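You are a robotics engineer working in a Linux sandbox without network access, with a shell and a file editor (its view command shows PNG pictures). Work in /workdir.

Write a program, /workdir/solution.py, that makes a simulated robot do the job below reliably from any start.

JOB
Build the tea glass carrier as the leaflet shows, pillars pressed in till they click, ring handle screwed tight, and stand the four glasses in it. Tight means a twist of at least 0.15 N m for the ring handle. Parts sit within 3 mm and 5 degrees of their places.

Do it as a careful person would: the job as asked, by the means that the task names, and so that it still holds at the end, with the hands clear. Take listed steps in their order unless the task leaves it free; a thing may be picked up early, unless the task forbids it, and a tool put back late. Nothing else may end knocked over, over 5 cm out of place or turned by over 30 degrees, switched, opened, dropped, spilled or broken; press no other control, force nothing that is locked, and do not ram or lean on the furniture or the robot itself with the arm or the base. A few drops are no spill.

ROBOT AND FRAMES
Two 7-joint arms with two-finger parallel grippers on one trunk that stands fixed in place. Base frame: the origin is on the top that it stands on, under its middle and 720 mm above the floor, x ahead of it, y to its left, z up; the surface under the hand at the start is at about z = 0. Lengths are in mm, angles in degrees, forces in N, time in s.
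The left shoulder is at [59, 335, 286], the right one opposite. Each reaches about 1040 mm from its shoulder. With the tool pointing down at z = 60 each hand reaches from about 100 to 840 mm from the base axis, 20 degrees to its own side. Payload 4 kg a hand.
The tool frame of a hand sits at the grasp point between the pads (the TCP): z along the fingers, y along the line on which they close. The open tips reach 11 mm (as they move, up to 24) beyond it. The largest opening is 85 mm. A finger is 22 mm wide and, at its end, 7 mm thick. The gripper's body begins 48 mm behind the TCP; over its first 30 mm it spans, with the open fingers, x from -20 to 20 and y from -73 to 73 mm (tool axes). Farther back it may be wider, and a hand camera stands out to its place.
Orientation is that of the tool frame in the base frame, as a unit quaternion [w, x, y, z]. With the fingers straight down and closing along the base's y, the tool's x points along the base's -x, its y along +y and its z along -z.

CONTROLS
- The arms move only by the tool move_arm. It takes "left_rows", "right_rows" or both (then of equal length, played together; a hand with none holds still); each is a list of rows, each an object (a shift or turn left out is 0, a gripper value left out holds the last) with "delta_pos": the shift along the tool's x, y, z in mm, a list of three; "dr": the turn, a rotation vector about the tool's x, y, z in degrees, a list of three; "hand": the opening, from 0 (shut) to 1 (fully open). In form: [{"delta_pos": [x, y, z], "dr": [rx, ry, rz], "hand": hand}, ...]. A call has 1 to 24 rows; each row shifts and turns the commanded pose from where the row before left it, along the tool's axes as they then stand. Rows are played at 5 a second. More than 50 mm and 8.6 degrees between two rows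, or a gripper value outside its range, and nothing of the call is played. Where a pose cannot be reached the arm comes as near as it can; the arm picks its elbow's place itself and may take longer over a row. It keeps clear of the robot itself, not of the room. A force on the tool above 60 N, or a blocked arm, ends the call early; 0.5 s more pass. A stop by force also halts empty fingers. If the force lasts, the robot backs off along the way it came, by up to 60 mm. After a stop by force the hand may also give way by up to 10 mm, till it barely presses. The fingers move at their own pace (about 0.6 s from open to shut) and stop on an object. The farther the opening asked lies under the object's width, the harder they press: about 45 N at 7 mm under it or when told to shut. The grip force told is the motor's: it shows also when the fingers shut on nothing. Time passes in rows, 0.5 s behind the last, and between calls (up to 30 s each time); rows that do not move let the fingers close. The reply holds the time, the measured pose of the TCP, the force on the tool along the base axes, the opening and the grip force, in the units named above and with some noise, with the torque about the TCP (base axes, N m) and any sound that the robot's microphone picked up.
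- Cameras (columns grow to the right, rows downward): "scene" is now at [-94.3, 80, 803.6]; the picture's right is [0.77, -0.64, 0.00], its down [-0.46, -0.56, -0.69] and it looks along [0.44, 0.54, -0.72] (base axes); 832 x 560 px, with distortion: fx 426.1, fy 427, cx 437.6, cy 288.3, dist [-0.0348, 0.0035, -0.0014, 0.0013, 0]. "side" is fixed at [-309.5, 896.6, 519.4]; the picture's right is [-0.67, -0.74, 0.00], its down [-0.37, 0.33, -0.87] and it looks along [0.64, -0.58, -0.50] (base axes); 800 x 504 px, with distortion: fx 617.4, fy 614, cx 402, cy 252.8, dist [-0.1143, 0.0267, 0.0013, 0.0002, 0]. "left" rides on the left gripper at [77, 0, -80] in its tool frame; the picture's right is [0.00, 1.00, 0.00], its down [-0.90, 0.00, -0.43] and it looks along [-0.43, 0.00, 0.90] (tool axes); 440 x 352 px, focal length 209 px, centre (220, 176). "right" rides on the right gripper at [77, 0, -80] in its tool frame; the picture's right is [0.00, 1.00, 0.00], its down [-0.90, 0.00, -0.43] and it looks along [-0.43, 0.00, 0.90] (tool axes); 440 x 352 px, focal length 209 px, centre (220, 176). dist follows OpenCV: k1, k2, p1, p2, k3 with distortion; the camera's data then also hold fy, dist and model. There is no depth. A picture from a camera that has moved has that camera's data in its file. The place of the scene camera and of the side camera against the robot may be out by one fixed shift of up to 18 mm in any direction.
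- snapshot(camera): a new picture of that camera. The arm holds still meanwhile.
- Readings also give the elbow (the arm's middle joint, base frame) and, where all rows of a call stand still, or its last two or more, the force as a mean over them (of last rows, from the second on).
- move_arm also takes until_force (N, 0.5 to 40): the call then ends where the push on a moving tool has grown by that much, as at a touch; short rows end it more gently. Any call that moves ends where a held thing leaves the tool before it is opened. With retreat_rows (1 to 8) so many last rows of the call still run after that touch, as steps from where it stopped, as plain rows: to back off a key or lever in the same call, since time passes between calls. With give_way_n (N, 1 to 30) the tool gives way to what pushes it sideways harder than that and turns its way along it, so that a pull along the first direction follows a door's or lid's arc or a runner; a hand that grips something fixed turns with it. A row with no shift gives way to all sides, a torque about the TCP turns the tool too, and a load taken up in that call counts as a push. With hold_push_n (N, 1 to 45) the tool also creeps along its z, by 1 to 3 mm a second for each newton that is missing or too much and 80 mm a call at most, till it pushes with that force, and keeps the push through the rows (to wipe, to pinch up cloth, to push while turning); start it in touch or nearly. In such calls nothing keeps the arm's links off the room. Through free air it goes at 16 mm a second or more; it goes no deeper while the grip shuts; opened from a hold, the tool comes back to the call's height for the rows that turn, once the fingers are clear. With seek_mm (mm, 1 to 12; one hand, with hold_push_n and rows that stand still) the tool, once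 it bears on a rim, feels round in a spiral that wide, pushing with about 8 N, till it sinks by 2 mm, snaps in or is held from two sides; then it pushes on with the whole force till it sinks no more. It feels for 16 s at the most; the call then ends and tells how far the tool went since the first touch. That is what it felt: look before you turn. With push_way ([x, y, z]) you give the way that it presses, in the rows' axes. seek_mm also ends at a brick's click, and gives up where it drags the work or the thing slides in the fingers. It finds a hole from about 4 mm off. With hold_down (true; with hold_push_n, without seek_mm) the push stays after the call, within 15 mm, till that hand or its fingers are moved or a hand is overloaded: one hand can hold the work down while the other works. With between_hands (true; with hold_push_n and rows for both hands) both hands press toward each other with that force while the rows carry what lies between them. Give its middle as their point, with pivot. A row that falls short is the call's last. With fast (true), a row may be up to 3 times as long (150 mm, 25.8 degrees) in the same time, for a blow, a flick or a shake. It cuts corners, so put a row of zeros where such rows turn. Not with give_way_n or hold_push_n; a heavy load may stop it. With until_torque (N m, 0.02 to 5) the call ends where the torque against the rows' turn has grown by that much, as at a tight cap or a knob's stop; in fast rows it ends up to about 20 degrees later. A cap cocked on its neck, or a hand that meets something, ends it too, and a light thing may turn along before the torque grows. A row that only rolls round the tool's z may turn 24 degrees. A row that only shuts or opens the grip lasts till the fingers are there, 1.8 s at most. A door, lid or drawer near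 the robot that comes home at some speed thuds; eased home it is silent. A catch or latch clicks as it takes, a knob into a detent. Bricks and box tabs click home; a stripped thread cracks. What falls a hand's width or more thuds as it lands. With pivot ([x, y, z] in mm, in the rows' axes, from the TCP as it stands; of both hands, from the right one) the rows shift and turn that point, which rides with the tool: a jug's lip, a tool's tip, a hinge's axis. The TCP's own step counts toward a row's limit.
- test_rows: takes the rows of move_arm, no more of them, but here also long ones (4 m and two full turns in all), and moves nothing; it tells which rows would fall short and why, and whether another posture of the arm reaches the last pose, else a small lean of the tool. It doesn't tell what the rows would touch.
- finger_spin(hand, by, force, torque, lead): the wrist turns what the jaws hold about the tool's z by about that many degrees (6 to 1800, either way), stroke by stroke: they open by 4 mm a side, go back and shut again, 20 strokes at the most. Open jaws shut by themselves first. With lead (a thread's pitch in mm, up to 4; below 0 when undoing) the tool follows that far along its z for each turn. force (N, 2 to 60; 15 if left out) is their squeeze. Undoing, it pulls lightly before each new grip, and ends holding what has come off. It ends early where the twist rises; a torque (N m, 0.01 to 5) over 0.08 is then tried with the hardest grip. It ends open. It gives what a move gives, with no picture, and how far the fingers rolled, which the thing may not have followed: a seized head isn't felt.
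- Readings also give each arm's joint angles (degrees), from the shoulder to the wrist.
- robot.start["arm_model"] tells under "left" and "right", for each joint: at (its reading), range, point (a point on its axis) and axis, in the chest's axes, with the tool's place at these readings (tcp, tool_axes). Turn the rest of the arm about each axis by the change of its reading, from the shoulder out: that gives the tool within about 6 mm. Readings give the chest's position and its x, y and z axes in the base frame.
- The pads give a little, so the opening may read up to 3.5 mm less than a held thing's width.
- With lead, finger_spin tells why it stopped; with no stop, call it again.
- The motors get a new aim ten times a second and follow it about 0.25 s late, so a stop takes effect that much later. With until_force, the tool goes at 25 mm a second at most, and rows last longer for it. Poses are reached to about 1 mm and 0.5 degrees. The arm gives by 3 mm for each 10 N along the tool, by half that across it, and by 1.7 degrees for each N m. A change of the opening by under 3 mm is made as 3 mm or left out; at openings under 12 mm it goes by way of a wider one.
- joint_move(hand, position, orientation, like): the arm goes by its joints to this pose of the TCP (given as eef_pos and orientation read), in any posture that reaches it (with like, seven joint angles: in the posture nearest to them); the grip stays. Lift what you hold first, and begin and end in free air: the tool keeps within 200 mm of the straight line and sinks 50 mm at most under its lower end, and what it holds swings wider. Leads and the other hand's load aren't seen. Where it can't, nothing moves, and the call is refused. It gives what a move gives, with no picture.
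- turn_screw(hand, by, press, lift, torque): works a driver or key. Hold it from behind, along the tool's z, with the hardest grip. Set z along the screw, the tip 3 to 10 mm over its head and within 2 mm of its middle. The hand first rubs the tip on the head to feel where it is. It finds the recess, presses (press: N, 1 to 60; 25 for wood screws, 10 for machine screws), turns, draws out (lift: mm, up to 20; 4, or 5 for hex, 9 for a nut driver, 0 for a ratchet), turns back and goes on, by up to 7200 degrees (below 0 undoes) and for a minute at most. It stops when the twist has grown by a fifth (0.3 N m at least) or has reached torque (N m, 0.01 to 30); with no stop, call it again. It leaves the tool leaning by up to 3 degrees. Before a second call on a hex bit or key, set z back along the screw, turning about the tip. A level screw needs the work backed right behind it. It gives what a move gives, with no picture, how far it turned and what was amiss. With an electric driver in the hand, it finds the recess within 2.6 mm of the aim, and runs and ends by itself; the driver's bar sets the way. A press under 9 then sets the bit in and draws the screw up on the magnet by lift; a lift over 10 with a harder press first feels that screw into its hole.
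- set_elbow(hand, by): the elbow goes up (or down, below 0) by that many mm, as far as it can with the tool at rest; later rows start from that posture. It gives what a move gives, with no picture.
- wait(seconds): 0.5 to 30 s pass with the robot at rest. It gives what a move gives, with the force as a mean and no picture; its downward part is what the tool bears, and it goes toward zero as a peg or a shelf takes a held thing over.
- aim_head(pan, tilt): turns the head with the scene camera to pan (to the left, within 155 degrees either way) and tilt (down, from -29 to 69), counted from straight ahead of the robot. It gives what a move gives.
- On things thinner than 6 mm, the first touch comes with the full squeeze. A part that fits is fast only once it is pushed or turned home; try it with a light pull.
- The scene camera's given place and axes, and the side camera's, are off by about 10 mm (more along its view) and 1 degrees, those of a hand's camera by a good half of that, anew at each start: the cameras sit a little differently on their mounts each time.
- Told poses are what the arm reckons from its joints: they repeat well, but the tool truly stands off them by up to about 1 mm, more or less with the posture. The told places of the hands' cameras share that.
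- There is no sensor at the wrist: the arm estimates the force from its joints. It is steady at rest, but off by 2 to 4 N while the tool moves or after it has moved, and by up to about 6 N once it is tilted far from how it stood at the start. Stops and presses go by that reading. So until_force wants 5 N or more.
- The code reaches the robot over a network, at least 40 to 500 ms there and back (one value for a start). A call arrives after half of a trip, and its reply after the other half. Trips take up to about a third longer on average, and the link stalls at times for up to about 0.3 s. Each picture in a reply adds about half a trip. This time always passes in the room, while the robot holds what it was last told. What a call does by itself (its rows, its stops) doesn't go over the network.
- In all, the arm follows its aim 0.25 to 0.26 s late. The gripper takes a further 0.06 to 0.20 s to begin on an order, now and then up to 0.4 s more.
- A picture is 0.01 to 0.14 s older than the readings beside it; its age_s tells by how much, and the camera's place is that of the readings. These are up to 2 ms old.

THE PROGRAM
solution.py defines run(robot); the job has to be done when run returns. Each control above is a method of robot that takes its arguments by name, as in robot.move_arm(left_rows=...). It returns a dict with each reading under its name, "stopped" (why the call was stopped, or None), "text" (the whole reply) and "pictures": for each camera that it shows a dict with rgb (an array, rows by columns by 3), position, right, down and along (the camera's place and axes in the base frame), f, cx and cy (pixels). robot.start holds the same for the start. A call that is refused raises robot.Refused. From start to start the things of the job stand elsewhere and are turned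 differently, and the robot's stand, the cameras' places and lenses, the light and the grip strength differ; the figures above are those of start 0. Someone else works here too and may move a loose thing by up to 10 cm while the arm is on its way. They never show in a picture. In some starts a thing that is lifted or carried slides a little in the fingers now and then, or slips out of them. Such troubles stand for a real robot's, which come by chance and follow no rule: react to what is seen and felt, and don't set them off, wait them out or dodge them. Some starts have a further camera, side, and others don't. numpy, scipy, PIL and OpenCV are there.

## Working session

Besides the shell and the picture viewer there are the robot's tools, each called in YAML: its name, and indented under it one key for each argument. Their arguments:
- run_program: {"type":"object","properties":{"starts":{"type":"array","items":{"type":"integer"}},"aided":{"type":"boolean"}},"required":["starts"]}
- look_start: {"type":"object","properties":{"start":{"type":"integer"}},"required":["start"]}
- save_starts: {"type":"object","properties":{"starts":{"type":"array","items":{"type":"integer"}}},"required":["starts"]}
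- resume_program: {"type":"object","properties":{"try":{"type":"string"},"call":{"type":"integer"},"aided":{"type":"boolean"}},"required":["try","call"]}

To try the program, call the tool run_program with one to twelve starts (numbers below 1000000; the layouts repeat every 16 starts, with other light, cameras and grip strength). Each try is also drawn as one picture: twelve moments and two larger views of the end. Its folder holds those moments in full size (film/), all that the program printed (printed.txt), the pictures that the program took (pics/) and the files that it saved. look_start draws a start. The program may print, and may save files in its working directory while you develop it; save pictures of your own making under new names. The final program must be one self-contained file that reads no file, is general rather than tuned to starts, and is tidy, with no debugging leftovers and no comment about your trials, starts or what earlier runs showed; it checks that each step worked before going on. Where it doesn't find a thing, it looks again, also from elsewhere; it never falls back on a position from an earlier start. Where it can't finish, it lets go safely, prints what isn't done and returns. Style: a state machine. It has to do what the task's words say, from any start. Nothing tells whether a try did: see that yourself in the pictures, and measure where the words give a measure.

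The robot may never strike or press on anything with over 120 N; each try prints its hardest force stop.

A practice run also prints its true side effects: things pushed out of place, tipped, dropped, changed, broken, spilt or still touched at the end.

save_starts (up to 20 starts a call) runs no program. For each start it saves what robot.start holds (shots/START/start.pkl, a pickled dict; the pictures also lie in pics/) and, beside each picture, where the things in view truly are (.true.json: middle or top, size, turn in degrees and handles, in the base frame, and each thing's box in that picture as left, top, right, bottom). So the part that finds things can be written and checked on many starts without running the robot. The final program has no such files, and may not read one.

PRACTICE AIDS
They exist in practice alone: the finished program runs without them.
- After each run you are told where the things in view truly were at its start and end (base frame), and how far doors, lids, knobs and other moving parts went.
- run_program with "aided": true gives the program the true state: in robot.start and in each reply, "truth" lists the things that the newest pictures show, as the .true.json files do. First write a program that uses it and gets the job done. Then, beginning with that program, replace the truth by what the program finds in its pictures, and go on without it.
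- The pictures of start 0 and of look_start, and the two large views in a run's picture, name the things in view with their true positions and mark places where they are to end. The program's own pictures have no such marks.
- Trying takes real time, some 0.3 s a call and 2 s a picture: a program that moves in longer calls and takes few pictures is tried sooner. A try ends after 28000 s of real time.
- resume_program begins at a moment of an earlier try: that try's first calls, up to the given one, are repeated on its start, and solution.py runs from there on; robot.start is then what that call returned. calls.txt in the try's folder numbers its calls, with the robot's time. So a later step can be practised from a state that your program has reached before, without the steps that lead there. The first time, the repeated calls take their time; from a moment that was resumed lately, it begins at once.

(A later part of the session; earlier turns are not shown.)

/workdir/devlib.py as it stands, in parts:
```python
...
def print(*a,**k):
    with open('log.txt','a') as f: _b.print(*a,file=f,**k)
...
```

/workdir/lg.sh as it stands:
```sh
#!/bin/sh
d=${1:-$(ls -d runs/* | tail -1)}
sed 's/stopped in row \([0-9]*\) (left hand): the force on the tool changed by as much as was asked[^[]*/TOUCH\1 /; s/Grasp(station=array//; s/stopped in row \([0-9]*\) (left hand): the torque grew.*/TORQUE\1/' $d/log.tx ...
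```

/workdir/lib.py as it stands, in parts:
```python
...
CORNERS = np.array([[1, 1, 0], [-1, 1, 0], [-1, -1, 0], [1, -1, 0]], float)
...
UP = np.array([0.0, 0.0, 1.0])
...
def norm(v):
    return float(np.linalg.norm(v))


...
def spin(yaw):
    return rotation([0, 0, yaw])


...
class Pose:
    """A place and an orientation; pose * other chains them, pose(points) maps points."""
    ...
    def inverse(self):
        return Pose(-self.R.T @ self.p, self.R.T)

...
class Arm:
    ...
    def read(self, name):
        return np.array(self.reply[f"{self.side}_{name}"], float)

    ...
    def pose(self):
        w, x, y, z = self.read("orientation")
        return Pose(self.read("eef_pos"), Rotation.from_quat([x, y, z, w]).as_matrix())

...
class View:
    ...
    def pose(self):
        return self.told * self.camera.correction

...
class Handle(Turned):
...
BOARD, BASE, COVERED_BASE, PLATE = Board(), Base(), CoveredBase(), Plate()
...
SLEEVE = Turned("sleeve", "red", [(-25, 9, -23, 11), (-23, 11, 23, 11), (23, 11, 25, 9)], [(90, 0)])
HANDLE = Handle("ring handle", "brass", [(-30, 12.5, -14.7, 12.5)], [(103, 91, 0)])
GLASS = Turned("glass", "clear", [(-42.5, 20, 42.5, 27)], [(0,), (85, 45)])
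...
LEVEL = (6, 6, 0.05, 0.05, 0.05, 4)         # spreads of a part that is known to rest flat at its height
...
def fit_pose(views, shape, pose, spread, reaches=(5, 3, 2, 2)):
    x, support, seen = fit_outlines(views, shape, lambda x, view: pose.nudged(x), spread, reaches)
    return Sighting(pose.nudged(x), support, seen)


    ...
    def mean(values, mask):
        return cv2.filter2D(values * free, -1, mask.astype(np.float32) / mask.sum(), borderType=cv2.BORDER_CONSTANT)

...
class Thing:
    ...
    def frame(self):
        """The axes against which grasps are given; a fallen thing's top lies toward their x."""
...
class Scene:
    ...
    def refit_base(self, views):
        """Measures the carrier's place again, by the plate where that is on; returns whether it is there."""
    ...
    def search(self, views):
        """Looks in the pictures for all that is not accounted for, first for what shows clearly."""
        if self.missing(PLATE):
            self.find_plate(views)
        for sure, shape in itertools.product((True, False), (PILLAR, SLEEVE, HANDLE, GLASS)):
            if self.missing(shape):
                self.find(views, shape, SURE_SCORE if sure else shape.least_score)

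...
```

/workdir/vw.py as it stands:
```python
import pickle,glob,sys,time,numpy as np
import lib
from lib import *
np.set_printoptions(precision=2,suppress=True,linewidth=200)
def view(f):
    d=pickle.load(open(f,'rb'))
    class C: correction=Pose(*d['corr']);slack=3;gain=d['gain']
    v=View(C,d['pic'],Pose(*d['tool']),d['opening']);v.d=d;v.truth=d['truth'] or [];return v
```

```bash
cd /workdir; grep -a -E "Setback|HEARD|UNW|Not done|is built|BUG|plate play" runs/028*/log.txt | cut -c6-150; python3 o33.py 028; python3 - <<'EOF'
import glob,re,numpy as np
np.set_printoptions(precision=2,suppress=True,linewidth=200)
A=[]
for r in sorted(glob.glob('runs/028*')):
    n=None;st=None;last=None
    for l in open(r+'/log.txt',errors='ignore'):
        if l.startswith('=='):
            if st=='mount' and n=='glass' and last: A.append(last)
            st=l.split()[1];last=None
        if l.startswith('held'): n=l.split()[1]
        if l.startswith('lower'): last=[float(x) for x in re.search(r'\[(.*?)\]',l).group(1).split()]
a=np.array(A);print(len(a),a.mean(0),a.std(0),np.percentile(np.hypot(a[:,0],a[:,1]),[50,90,100]))
EOF
grep -a -E "^twist|^proof" runs/028_start222/log.txt runs/028_start209/log.txt | cut -c14-150
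```

```text
028_start209/log.txt:plate play [ 0.83 -0.28 48.  ] 0.27080126136150523 1.0 154
028_start209/log.txt:The carrier is built and the four glasses stand in it.
028_start210/log.txt:plate play [ 0.82 -0.35 47.99] 0.11229532826384213 1.0 148
028_start210/log.txt:The carrier is built and the four glasses stand in it.
028_start219/log.txt:UNWIND [125.7  43.8  58.8 129.7  -2.5  17.5 -45.4]
028_start219/log.txt:UNWOUND [ 19.6  -2.6 -11.3  90.3  -0.4  92.    1.7] [310.7 174.5 408.9]
028_start219/log.txt:plate play [ 0.67  0.09 47.99] 0.05801604999368665 0.8552631578947368 152
028_start219/log.txt:The carrier is built and the four glasses stand in it.
028_start220/log.txt:Setback: the move was stopped (stopped in row 3 (left hand): the held thing left the tool; the commanded pose is now the mea
028_start220/log.txt:plate play [ 1.13  0.23 47.99] -0.306736017629136 1.0 163
028_start220/log.txt:Setback: the glass is not where it was.
028_start220/log.txt:The carrier is built and the four glasses stand in it.
028_start221/log.txt:Setback: the ring handle does not go in.
028_start221/log.txt:plate play [ 0.87 -0.49 48.  ] -0.13516643829953284 0.9935897435897436 156
028_start221/log.txt:Setback: the glass is not where it was.
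028_start221/log.txt:UNWIND [136.1 -31.1  73.5  87.9  30.4 100.6 -59.5]
028_start221/log.txt:UNWOUND [21.7 -1.8 -9.4 89.7 -0.3 92.1  1.6] [314.3 172.4 408.4]
028_start221/log.txt:The carrier is built and the four glasses stand in it.
028_start222/log.txt:Setback: the move was stopped (stopped in row 3 (left hand): the held thing left the tool; the commanded pose is now the mea
028_start222/log.txt:plate play [-0.81 -0.11 48.  ] 0.4122985361441093 1.0 157
028_start222/log.txt:The carrier is built and the four glasses stand in it.
028_start223/log.txt:plate play [-0.77 -0.54 48.  ] -0.03082427785249753 1.0 139
028_start223/log.txt:UNWIND [-136.2   33.8  -66.   137.8   18.7   48.2  174.3]
028_start223/log.txt:UNWOUND [  2.6   1.6 -16.9  86.4   0.4  92.5   0.8] [362.1 224.1 408.7]
028_start223/log.txt:The carrier is built and the four glasses stand in it.
028_start224/log.txt:plate play [-0.5  -0.48 48.  ] 0.2350296959062319 1.0 146
028_start224/log.txt:UNWIND [-128.7   39.7    8.   121.8  -39.3   62.4  169. ]
028_start224/log.txt:UNWOUND [-26.2   0.7  -8.5  87.1  -0.2  92.3   1.3] [362.4 424.6 408.9]
028_start224/log.txt:UNWIND [ 31.  -44.9 147.  136.7 -22.1  22.5 139.1]
028_start224/log.txt:UNWOUND [ 4.6 -0.2 22.2 88.1  0.1 92.2  1.1] [362.1 424.2 408.5]
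028_start224/log.txt:The carrier is built and the four glasses stand in it.
028_start209 109 [ 0.7 -2.6  0.5 -1.   0.7 -0.7 -0.4 -0.9  0.   0.  -9.6  2.   0.3]
028_start222 138 [-1.4  2.7 -1.9 -0.1  1.4  2.4 -0.9  0.5  0.   0.  -6.1  4.   0.2]
028_start224 86 [-2.4 -0.  -1.2 -0.8 -1.2  0.8  0.   0.   0.   0.  -9.6  0.   0.2]
32 total, believed-seat, true-believed(held), after-held, later, lean, tilt
mean [-0.   0.  -0.6  0.1  0.5  0.   0.2 -0.1 -0.  -0.  -8.6  0.5  0.2]
sd   [0.9 1.  0.8 0.9 0.9 0.8 0.9 0.9 0.1 0.1 9.2 0.9 0.1]
-30 1 [  0.6  -1.1  -0.7   1.    2.7  -1.6  -1.3  -0.5   0.    0.  -29.6   1.    0.2] [0. 0.]
-20 4 [  0.4   0.   -0.8  -0.6   1.3   0.3  -0.1   0.4   0.    0.  -20.    0.    0.2] [0.9 0.6]
-10 22 [-0.1  0.2 -0.7  0.2  0.4  0.1  0.3 -0.1 -0.  -0.  -9.8  0.5  0.2] [0.9 1.1]
10 5 [-0.3 -0.3 -0.2 -0.2 -0.3 -0.1  0.2 -0.1  0.   0.   9.9  0.4  0.2] [0.8 0.5]
[1.0, 0.48, 0.28, 0.28, 0.11] [1.0, 0.21, 0.46, 0.44, 0.15]
32 [ 0.13  0.04 -0.02] [0.44 0.43 0.88] [0.53 0.94 1.27]
t222/log.txt:twist [428.7 224.8 158.3] [0.8 1.5 4.2] [-0.09 -0.01  0.11] 25.6 88 
t222/log.txt:twist [428.9 225.8 173.8] [-2.9  5.1 23.3] [-0.08  0.15  0.07] 6.7 90 
t222/log.txt:twist [429.2 224.8 173. ] [-3.2 -0.2 21. ] [0.18 0.35 0.07] 6.7 90 
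t222/log.txt:twist [429.1 225.6 172.5] [-3.2  2.2 21. ] [0.13 0.03 0.06] 6.7 90 
t222/log.txt:twist [429.2 225.8 171.9] [-3.4  5.3 21.3] [0.12 0.07 0.02] 6.7 90 
t222/log.txt:twist [429.1 225.1 171.1] [-2.8  4.6 23.6] [-0.08  0.27  0.07] 6.7 90 
t222/log.txt:twist [428.4 224.6 170.7] [-3.3  0.8 22.9] [0.03 0.13 0.11] 6.7 90 
t222/log.txt:twist [428.9 225.1 170.1] [-3.2  3.1 23.8] [-0.06  0.1   0.4 ] 7.1 89 
t222/log.txt:proof [429.  225.  170.1] [-2.3  1.2 24.2] [0.17 0.22 0.38] 7.1 96
t222/log.txt:twist [427.3 223.1 170.2] [-0.9 -0.6 -0.2] [ 0.09 -0.07 -0.08] 7.1 -78 stopped in row 5 (left hand): the torque grew by t
t222/log.txt:proof [427.5 223.3 170.1] [-8.2 -2.3 21.9] [0.23 0.08 0.63] 7.6 -72
t209/log.txt:twist [430.5 221.5 157. ] [ 0.1 -3.3  3.5] [-0.12 -0.08 -0.08] 25.6 86 
t209/log.txt:twist [431.2 223.6 174. ] [-5.1  4.4 22.8] [ 0.02  0.1  -0.08] 6.8 90 
t209/log.txt:twist [432.1 223.  173.2] [-5.4  2.7 21.8] [ 0.11  0.4  -0.18] 6.8 90 
t209/log.txt:twist [432.5 222.1 172.9] [-5.6  1.2 19.8] [0.02 0.42 0.05] 6.8 90 
t209/log.txt:twist [433.4 223.1 172.2] [-5.3  4.7 20.6] [-0.01  0.14 -0.04] 6.8 90 
t209/log.txt:twist [433.4 222.1 171.3] [-5.8  2.8 20.3] [ 0.16  0.16 -0.09] 6.8 90 
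t209/log.txt:twist [433.9 222.6 170.7] [-6.   2.9 22.5] [0.09 0.44 0.11] 6.8 90 
t209/log.txt:twist [434.7 223.  170.3] [-5.5  4.6 22.8] [-0.1   0.3   0.11] 7.2 90 
t209/log.txt:twist [434.3 221.5 170.1] [-2.4  3.6  2.1] [-0.36 -0.14 -0.18] 6.8 -70 stopped in row 6 (left hand): the torque grew by t
t209/log.txt:proof [434.5 221.6 170. ] [-4.8  1.6 21.2] [-0.14  0.29  0.44] 7.2 -64
t209/log.txt:twist [433.9 221.9 170.6] [0.3 0.3 2.4] [-0.06  0.26 -0.11] 6.8 -62 stopped in row 5 (left hand): the torque grew by t
t209/log.txt:proof [434.  222.  170.5] [-5.3  0.5 20. ] [0.   0.35 0.39] 7.2 -56
t209/log.txt:twist [433.6 220.4 170.3] [-0.4 -0.2  0.1] [0.05 0.18 0.01] 6.8 -57 stopped in row 5 (left hand): the torque grew by t
t209/log.txt:proof [433.9 220.7 170.2] [-5.3  0.6 21. ] [-0.04  0.35  0.76] 7.6 -52
```

```bash
cd /workdir && cat > o35.py <<'EOF'
from vw import *
import lib,re
from o34 import frame
def go(r):
    F=sorted(glob.glob(r+'/view*.pkl'));T=view(F[-1]).truth;C=frame(T)
    G=[np.array(t['centre'],float) for t in T if t['name']=='tea glass' and abs(t['centre'][2]-72)<3]
    m=re.search(r'plate play \[(.*?)\] (\S+)',open(r+'/log.txt').read());pl=Pose([float(x) for x in m.group(1).split()],spin(float(m.group(2))))
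    sc=Scene(None,None,C);sc.mounted=[Thing(PLATE,pl),Thing(SLEEVE,Pose(73*UP)),Thing(HANDLE,Pose(128*UP))]+[Thing(GLASS,Pose(40*c+42.5*UP)) for c in CORNERS]
    V=[view(f) for f in F[-4:]];E=[]
    for g in G:
        k=np.argmin(np.linalg.norm(C(40*CORNERS+42.5*UP)-g,axis=1));seat=Pose(40*CORNERS[k]+42.5*UP);row=[(C.inverse()(g)-seat.p)[:2]]
        for v in (V,V[:2],V[2:],V[:1]):
            sc.refit_base(v)
            row.append((sc.base.inverse()(fit_pose(v,GLASS,sc.base*seat,LEVEL,(3,2,2)).pose.p)-seat.p)[:2])
        E.append(np.array(row).ravel())
    return E
if __name__=='__main__':
    from multiprocessing import Pool
    E=np.array(sum(Pool(2).map(go,sorted(r for a in sys.argv[1:] for r in glob.glob('runs/'+a+'*'))),[]))
    for e in E:
        if max(norm(e[:2]),norm(e[2:4]))>1.6: print(e)
    print('sd',E.std(0));print('resid',(E[:,2:]-np.tile(E[:,:2],4)).std(0),'pair diff',(E[:,4:6]-E[:,6:8]).std(0))
    print(np.sort(np.hypot(E[:,2],E[:,3])))
EOF
python3 o35.py 028; ./lg.sh runs/028_start221 | grep -a -B22 -A12 "does not go in"
```

```text
[ 0.53 -1.52  0.61  0.07  0.53  0.19  0.63 -0.15  0.23 -0.11]
[ 2.01 -1.92  0.72 -0.83  0.95 -0.96  0.5  -0.78  0.48 -0.77]
[1.91 0.17 0.36 0.06 0.63 0.01 0.08 0.12 0.4  0.  ]
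[ 1.54 -0.67  0.46 -0.37  0.3  -0.6   0.63 -0.19  0.13 -0.54]
[-2.64 -1.74 -0.34  0.09 -0.43  0.3  -0.05 -0.08 -0.34  0.24]
[ 0.58 -2.38 -0.38 -1.19 -0.04 -1.2  -0.71 -1.17 -0.27 -1.74]
[-0.4  -1.61 -0.59 -0.89 -0.53 -0.97 -0.66 -0.76 -0.44 -1.12]
sd [0.89 0.82 0.33 0.42 0.33 0.47 0.38 0.41 0.3  0.5 ]
resid [0.69 0.57 0.67 0.58 0.78 0.59 0.74 0.57] pair diff [0.29 0.25]
[0.17 0.2  0.25 0.28 0.28 0.32 0.36 0.36 0.36 0.37 0.37 0.38 0.38 0.38 0.39 0.41 0.42 0.43 0.44 0.45 0.46 0.49 0.51 0.55 0.57 0.59 0.61 0.64 0.79 1.07 1.1  1.25]
      v69 true-est [-0.4  0.  -0. ] tilt 0/0.0
MOUNT cost 1.0953528741016456
plan MOUNT ([ -0.,  -0., -22.]), width=26, depth=5.5, yaw=90, lean=0, bank=0, play=26)
refit ring handle [344.06   6.89  39.  ] d [-0.36 -0.06 -0.  ] tilt 0.0 sup 0.95 n 82 score 0.75
      v70 true-est [-0.1  0.1 -0. ] tilt 0/0.0
refit ring handle [344.2    6.66  39.  ] d [ 0.15 -0.23 -0.  ] tilt 0.0 sup 0.96 n 128 score 0.77
      v71 true-est [-0.2  0.3 -0. ] tilt 0/0.0
gripped 25.6 41.6 [ 2.  -0.6  0.3] [-0.5  -0.36 -0.  ]
== mount 456.9
goal (array([379.28, 173.53, 157.04]), 180)
held ring handle [-0.1   0.21 -3.06] firm 0.68 slid 0.57 swung 0.57 moved 0.42 25.6
      v72 true-est [ 0.2 -0.1 -0.4] tilt 0/0.2 moved 0.3
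base [379.81 173.16  77.04] -0.02 sup 0.98 n 134
held ring handle [-0.01  0.14 -3.03] firm 0.53 slid 0.45 swung 0.45 moved 0.26 25.6
      v73 true-est [ 0.1 -0.2 -0.2] tilt 0/0.3 moved 0.1
base [379.91 173.19  77.05] -0.01 sup 0.94 n 258
lower [0.06 0.6  7.88] [1.2 1.5 0.1] TOUCH3 []
eased [-0.34  0.9   7.28] 0
lower [-0.05  0.5   8.88] [2.3 1.6 3. ] TOUCH3 []
eased [0.05 0.5  8.88] 0
lower [-0.14 -0.    8.98] [ 1.6 -0.2  1.9] TOUCH3 []
eased [-0.14 -0.1   8.88] 0
Setback: the ring handle does not go in.
== recover 491.0
held ring handle [-0.12  0.17 -3.07] firm 0.69 slid 0.58 swung 0.60 moved 0.42 25.6
      v74 true-est [0.  0.  0.2] tilt 0/0.2 moved 0.1
base [379.34 171.68  77.06] -0.17 sup 0.98 n 138
goal (array([379.3 , 171.68, 157.06]), 180)
== mount 494.2
goal (array([379.3 , 171.68, 157.06]), 180)
held ring handle [-0.11  0.21 -3.06] firm 0.71 slid 0.62 swung 0.64 moved 0.45 25.6
      v75 true-est [ 0.  -0.5  0. ] tilt 0/0.2 moved 0.1
base [379.55 171.64  77.06] -0.16 sup 0.98 n 132
held ring handle [ 0.05  0.15 -3.02] firm 0.62 slid 0.54 swung 0.50 moved 0.28 25.6
      v76 true-est [ 0.6 -0.6  0.1] tilt 0/0.2 moved 0.2
```

```bash
cd /workdir; ls; wc -l src/*.py; ls runs | tail -30
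```

```text
build.py
cal.pkl
col.py
crops.py
devlib.py
e1.py
e30.py
e31.py
e32.py
e33.py
e34.py
ed.py
exp0.py
explib.py
final_a.py
geo.py
gl.pkl
heldset.pk
heldset2.pk
jj.py
lay.py
lg.sh
lib.py
meas.py
mkresume.py
mont.py
moved.py
o.txt
o1.py
o2.py
o20.py
o21.py
o22.py
o23.py
o24.py
o25.py
o26.py
o27.py
o28.py
o29.py
o3.py
o30.py
o31.py
o32.py
o33.py
o34.py
o35.py
o4.py
o5.py
o6.py
o7.py
o8.py
o9.py
off.py
p1.png
pics
rim.py
runs
scene_008_start16.pkl
scene_008_start26.pkl
scene_009_start14.pkl
scene_009_start17.pkl
scene_009_start19.pkl
scene_009_start20.pkl
scene_009_start25.pkl
scene_009_start27.pkl
scene_009_start31.pkl
scene_009_start7.pkl
shots
sim2.py
simlite.py
slides.py
solution.py
src
src_v1
src_v2
src_v3
src_v4
src_v5
st.py
start0
summ.py
t_drop.py
t_drop2.py
t_fault.py
t_resume.py
t_survey.py
t_x.py
v
vw.py
x12.pkl
  193 src/10_core.py
  197 src/20_arm.py
  141 src/30_camera.py
  295 src/35_shapes.py
   37 src/40_square.py
  287 src/45_search.py
  261 src/50_plan.py
  240 src/60_hand.py
  329 src/70_job.py
 1980 total
025_start89
025_start90
025_start92
025_start93
025_start94
025_start95
026_start96
026_start97
026_start98
026_start99
027_start208
027_start209
027_start210
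027_start211
027_start212
027_start213
027_start214
027_start215
027_start216
027_start217
027_start218
027_start219
028_start209
028_start210
028_start219
028_start220
028_start221
028_start222
028_start223
028_start224
```

```bash
cd /workdir; cat src/70_job.py
```

```text
# ---------------------------------------------------------------------------------------------
# The job, as a state machine: each state is a method that returns the next one
# ---------------------------------------------------------------------------------------------

LOOKOUTS = [(420, 290, 400), (420, 140, 400), (380, 450, 400), (330, 250, 440)]
SURVEY = [(110, -130), (-90, -130), (-150, 150), (-20, 150), (130, 150)]        # in the board's frame
WIDER_SURVEY = [(150, 0), (20, -190), (-200, -100), (-220, 60), (-220, 220), (-60, 240), (120, 230), (0, 0)]
SETBACKS_PER_STEP, SETBACKS_IN_ALL = 9, 30


class Job:
    def __init__(self, robot):
        self.robot = robot
        self.arm = Arm(robot, "left")
        self.camera = Camera(self.arm)
        self.scene = self.hand = None
        self.views = []                 # pictures that still show the scene as it is
        self.target = None              # the thing being worked on
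        self.kind = None
        self.setbacks = self.all_setbacks = self.strokes = 0

    def run(self):
        state = self.make_room
        while state:
            print('==', state.__name__, self.arm.reply['t'])  # DEV
            try:
                state = state()
            except (Setback, ValueError, self.robot.Refused) as trouble:       # ValueError: a fit with nothing to go on
                print(f"Setback: {trouble}.")
                if isinstance(trouble, ValueError): import traceback; print('BUG', traceback.format_exc())  # DEV
                self.setbacks += 1
                self.all_setbacks += 1
                spent = self.setbacks > SETBACKS_PER_STEP or self.all_setbacks > SETBACKS_IN_ALL
                state = None if state == self.finish else self.finish if spent else self.recover
        self.report()

    def steps_left(self):
        left = list(STEPS)
        for thing in self.scene.mounted if self.scene else ():
            left.remove(thing.shape)
        return left

    def report(self):
        left = [shape.name for shape in self.steps_left()]
        if left:
            print("Not done: " + ", ".join(f"{left.count(name)} x {name}" for name in dict.fromkeys(left)) + ".")
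        else:
            print("The carrier is built and the four glasses stand in it.")

    # ----- finding things

    def make_room(self):
        other = Arm(self.robot, "right")
        other.rise(330)
        other.move(Pose([330, -330, 360], tool_orientation(-60)))
        return self.find_board

    def overview(self):
        arm = self.arm
        place = self.scene.board([80, 30, 390]) if self.scene else np.array(LOOKOUTS[self.setbacks % len(LOOKOUTS)])
        if arm.flipped:
            arm.unwind(place)
        arm.rise(300, step=40)
        arm.move(Pose(place, tool_orientation(180)), opening=MAX_OPENING)
        arm.raise_elbow()
        return self.camera.look()

    def find_board(self):
        """Finds the base, sets the camera up on it, and then finds the board and the leaflet."""
        arm, camera = self.arm, Camera(self.arm)
        self.camera = camera
        view = self.overview()
        score, base = spot(view, BASE, BOARD_HEIGHT + BASE_HEIGHT)
        if score < 0.4:
            raise Setback("the base is not in sight")
        self.views = [view]
        bearing = heading(base.p - arm.shoulder)
        for roll, lean in ((-120, 0), (-40, 0), (0, 20), (0, -20), (40, 0), (120, 0)):
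            R = tool_orientation(bearing - 180 - roll, spin(bearing)[:2, :2] @ [0, -lean])
            arm.move(Pose(base.p - 175 * R[:, 2], R))
            self.views.append(camera.look())
        base = calibrate(camera, self.views, base)
        print('calibrated', score, base.pose.p, base.support, camera.correction.p)  # DEV
        if base.support < 0.5:
            raise Setback("the pictures of the base do not agree")
        camera.slack = 3
        camera.balance(self.views, base.pose)
        board = fit_pose([view], BOARD, spot(view, BOARD, BOARD_HEIGHT)[1], LEVEL, (8, 5, 3, 2))
        print('board', board.pose.p, board.pose.yaw, board.support, leaflet_foot(view, board.pose))  # DEV
        if board.support < 0.3 or not within(board.pose.inverse()(base.pose.p), BOARD_HALF):
            raise Setback("the board is not in sight")
        self.scene = Scene(board.pose, leaflet_foot(view, board.pose), base.pose)
        self.hand = Hand(arm, camera, self.scene)
        return self.survey

    def look_at_carrier(self):
        """Finds the carrier again, looks at it from all round, and strikes off what is not in it."""
        scene = self.scene
        self.views = [self.overview()]
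        board = fit_pose(self.views, BOARD, spot(self.views[0], BOARD, BOARD_HEIGHT)[1], LEVEL, (8, 5, 3, 2))
        print('board', board.pose.p, board.pose.yaw, board.support)  # DEV
        if board.support > 0.4:
            scene.board = board.pose
        scene.locate_base(self.views[0])
        close = self.hand.look_at(scene.base.p + 50 * UP, 260, 4)
        if not scene.refit_base(close) and not any(scene.locate_base(view) for view in close):
            raise Setback("the carrier is not in sight")
        self.views += close
        scene.review(close)

    def survey(self):
        """Looks over the whole board and finds all the loose parts anew."""
        scene, hand = self.scene, self.hand
        if not self.views:
            self.look_at_carrier()
        if self.steps_left() and (part := self.part_in_seat()):
            self.target = part
            return {PILLAR: self.press, HANDLE: self.tighten}.get(part.shape, self.check)
        for corner in SURVEY:
            self.views += hand.look_at(scene.board([*corner, 25]), 310, 2)
        scene.loose = []
        scene.search(self.views)
        if any(scene.missing(shape) for shape in STEPS):
            for corner in WIDER_SURVEY:
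                self.views += hand.look_at(scene.board([*corner, 25]), 240 + 10 * self.setbacks, 2, self.views)
            scene.search(self.views)
        if doubtful := [t for t in scene.loose if t.shape in self.steps_left()[:1] and t.score < SURE_SCORE + 0.07]:
            for thing in doubtful:
                self.views += hand.look_at(thing.pose.p, 200, 3)
            scene.loose = [t for t in scene.loose if t not in doubtful]
            scene.search(self.views)
        for t in scene.loose: print('  ', t.shape.name, t.pose.p, round(t.pose.tilt), round(t.score, 2))  # DEV
        return self.choose

    def part_in_seat(self):
        """The part that is next, if it already sits in one of its seats."""
        shape = self.steps_left()[0]
        seats = self.scene.seats(shape, 15 if shape is HANDLE else 360)
        for group in [seats] if shape is HANDLE else ([seat] for seat in seats):
            if part := self.scene.seated(self.views, shape, group, 7.0 if shape is HANDLE else 3.0):
                return part
        return None

    # ----- moving parts

    def choose(self):
        self.views = []
        if not self.steps_left():
            return self.inspect
        shape = self.steps_left()[0]
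        things = [t for t in self.scene.loose if t.shape is shape]
        if not things:
            raise Setback(f"no {shape.name} is in sight")
        things.sort(key=lambda t: (t.score < SURE_SCORE, not t.upright, -t.score))
        first = self.setbacks // 2 % len(things)
        self.target = next((t for t in things[first:-1] if plan(self.hand.space(), t)), things[-1])
        return self.fetch

    def fetch(self):
        hand, thing = self.hand, self.target
        views = hand.look_at(thing.pose.p, 200, 1 if thing.pose.tilt < 1 else 3)
        hand.refit(thing, views)
        due = thing.shape is self.steps_left()[0]
        if not (found := plan(hand.space(), thing, due)):
            if due and (other := self.scene.neighbour(thing)):
                self.target = other
                return self.fetch
            raise Setback(f"the hand finds no way to the {thing.shape.name}")
        grasp, self.kind = found
        print('plan', self.kind.name, grasp)  # DEV
        hand.pick(thing, grasp, views)
        return self.mount if self.kind is Kind.MOUNT else self.put_down

    def goal(self):
        hand = self.hand
        goal = Errand(hand.space(), hand.held.shape, self.kind).reachable_goal(hand.held.pose, hand.grasp.opening)
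        print('goal', goal and (goal.p, round(goal.yaw)))  # DEV
        return goal

    def put_down(self):
        """Puts the held part down on a free spot, or else back where it was."""
        thing = self.target
        pose = self.goal() or thing.pose
        self.hand.set_down(pose)
        thing.pose, thing.moves = pose, thing.moves + 1
        self.scene.loose.append(thing)
        return self.fetch if thing.shape is self.steps_left()[0] else self.choose

    def mount(self):
        hand, shape, clicks = self.hand, self.hand.held.shape, self.arm.clicks
        if not (goal := self.goal()):
            raise Setback(f"the hand finds no way to put the {shape.name} in")
        seat = self.scene.base.inverse() * goal
        hand.insert(seat)
        self.target = Thing(shape, seat)
        if shape is HANDLE:
            return self.start_thread
        clicked = shape is not PILLAR or hand.press((8, 6), clicks)
        hand.let_go()
        hand.withdraw()
        return self.check if clicked else self.press

    def press(self):
        """Presses a pillar home by its shoulder, with the fingers shut round its upper pin."""
        hand, arm, scene = self.hand, self.arm, self.scene
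        space = hand.space()
        tools = [Pose(scene.base(self.target.pose([0, 0, 22 + fingertip(6)])), tool_orientation(yaw))
                 for yaw in range(0, 360, 15)]
        tool = min(tools, key=lambda tool: space.cost(tool, 20) + space.effort(tool))
        hand.travel(tool.raised(50), 20)
        arm.move(tool.raised(12))
        arm.settle(tool.raised(12))
        arm.move(tool.raised(3), step=3, until_force=7)
        arm.grip(5)
        hand.press((10, 6, 4), arm.clicks)
        high = arm.pose.p[2] - tool.p[2]
        print('pressed', arm.opening, high)  # DEV
        arm.release(24)
        hand.withdraw()
        if high > 1.5:
            raise Setback("the pillar does not go home")
        return self.check

    def start_thread(self):
        """Gives the ring handle, still held by its hub, its first turn on the rod."""
        hand, arm = self.hand, self.arm
        hand.twist(np.clip(90 - arm.roll(arm.pose), 90, 210), 6)
        self.target.pose.R = spin((arm.pose * hand.held.pose).yaw - self.scene.base.yaw)
        self.strokes = 0
        hand.let_go(64)
        return self.tighten

    def tighten(self):
        """Gives the ring handle up to half a turn, holding the ring by its flat sides."""
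        hand, arm, scene, ring = self.hand, self.arm, self.scene, self.target

        def tool():
            middle = scene.base * ring.pose.raised(max(0.0, 4 - 0.6 * self.strokes))
            poses = [Pose(middle([0, 0, 13]), tool_orientation(middle.yaw + turn)) for turn in (90, 270)]
            return min(poses, key=lambda pose: abs(arm.roll(pose) + 45))

        if norm((arm.aim.p - tool().p)[:2]) > 6 or arm.flipped:
            hand.travel(tool().raised(60), 64)
        else:
            arm.move(arm.aim.at_height(tool().p[2]), step=10)
        arm.move(tool(), step=12, turn=22, opening=64)
        arm.raise_elbow()
        if not scene.refit_base([self.camera.look().past([scene.base(ring.points)])]):
            raise Setback("the carrier is not where it was")
        arm.settle(tool())
        if not 3 < arm.grip(0) < 11 or self.strokes > 20:
            arm.release(64)
            raise Setback("the ring handle does not sit on its thread")
        before = arm.pose
        tight = hand.twist(90 - arm.roll(before), HOLD_DOWN)
        ring.pose.R = spin(ring.pose.yaw + arm.pose.yaw - before.yaw)
        self.strokes += 1
        arm.release(64)
        if not tight:
            return self.tighten
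        hand.withdraw()
        return self.check

    # ----- checking

    def check(self):
        """Makes sure by sight that the part just put in sits in its place."""
        scene, part = self.scene, self.target
        middle = scene.base(part.pose.p)
        scene.mounted.append(part)
        views = self.hand.look_at(middle + 10 * UP, 200, 1 + min(self.setbacks, 2))
        if not scene.refit_base(views) or not scene.seated(views, part.shape, [part.pose]):
            scene.mounted.remove(part)
            raise Setback(f"the {part.shape.name} does not show in its place")
        self.setbacks = self.hand.variety = 0
        return self.gauge if part.shape is HANDLE else self.survey if self.views else self.choose

    def gauge(self):
        """Looks at the base through the clamped plate, so that the glasses will stand true to their seats."""
        views = self.hand.look_at(self.scene.base.p + 30 * UP, 220, 3)
        if not self.scene.refit_base(views):
            raise Setback("the carrier is not where it was")
        self.scene.refit_plate(views)
        return self.survey if self.views else self.choose

    def inspect(self):
        self.look_at_carrier()
        if self.steps_left():
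            raise Setback(f"the {self.steps_left()[0].name} is not in its place")
        return self.finish

    def recover(self):
        """Tries again with what the hand still holds; else frees the hand and looks at everything anew."""
        hand, arm = self.hand, self.arm
        self.views = []
        arm.play([{}] * 4)
        arm.aim = arm.pose
        if not hand:
            return self.find_board
        hand.variety = min(4.0, 0.8 * (self.setbacks - 1))
        if not hand.holds():
            hand.let_go(max(arm.opening, hand.grasp.opening if hand.grasp else 0))
            hand.withdraw()
            return self.survey
        arm.rise(min(arm.aim.p[2] + 40, 280), step=10)
        view, beyond = hand.look()
        hand.refit_held(view)
        if self.kind is Kind.MOUNT and self.scene.locate_base(beyond) and self.setbacks % 3 and self.goal():
            return self.mount
        self.kind = Kind.LAY if hand.held.shape is PILLAR or self.kind is Kind.LAY else Kind.STAND
        return self.put_down

    def finish(self):
        """Sets down what the hand may still hold, and takes the hand clear."""
        hand, arm = self.hand, self.arm
        arm.aim = arm.pose
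        if hand and hand.holds():
            self.kind = Kind.LAY if hand.held.shape is PILLAR else Kind.STAND
            try:
                self.put_down()
            except (Setback, self.robot.Refused):
                arm.move(arm.aim.at_height(0), step=5, until_force=7)
        arm.release(max(arm.opening, hand.grasp.opening if hand and hand.grasp else 0))
        arm.rise(320)
        return None


def run(robot):
    Job(robot).run()
```

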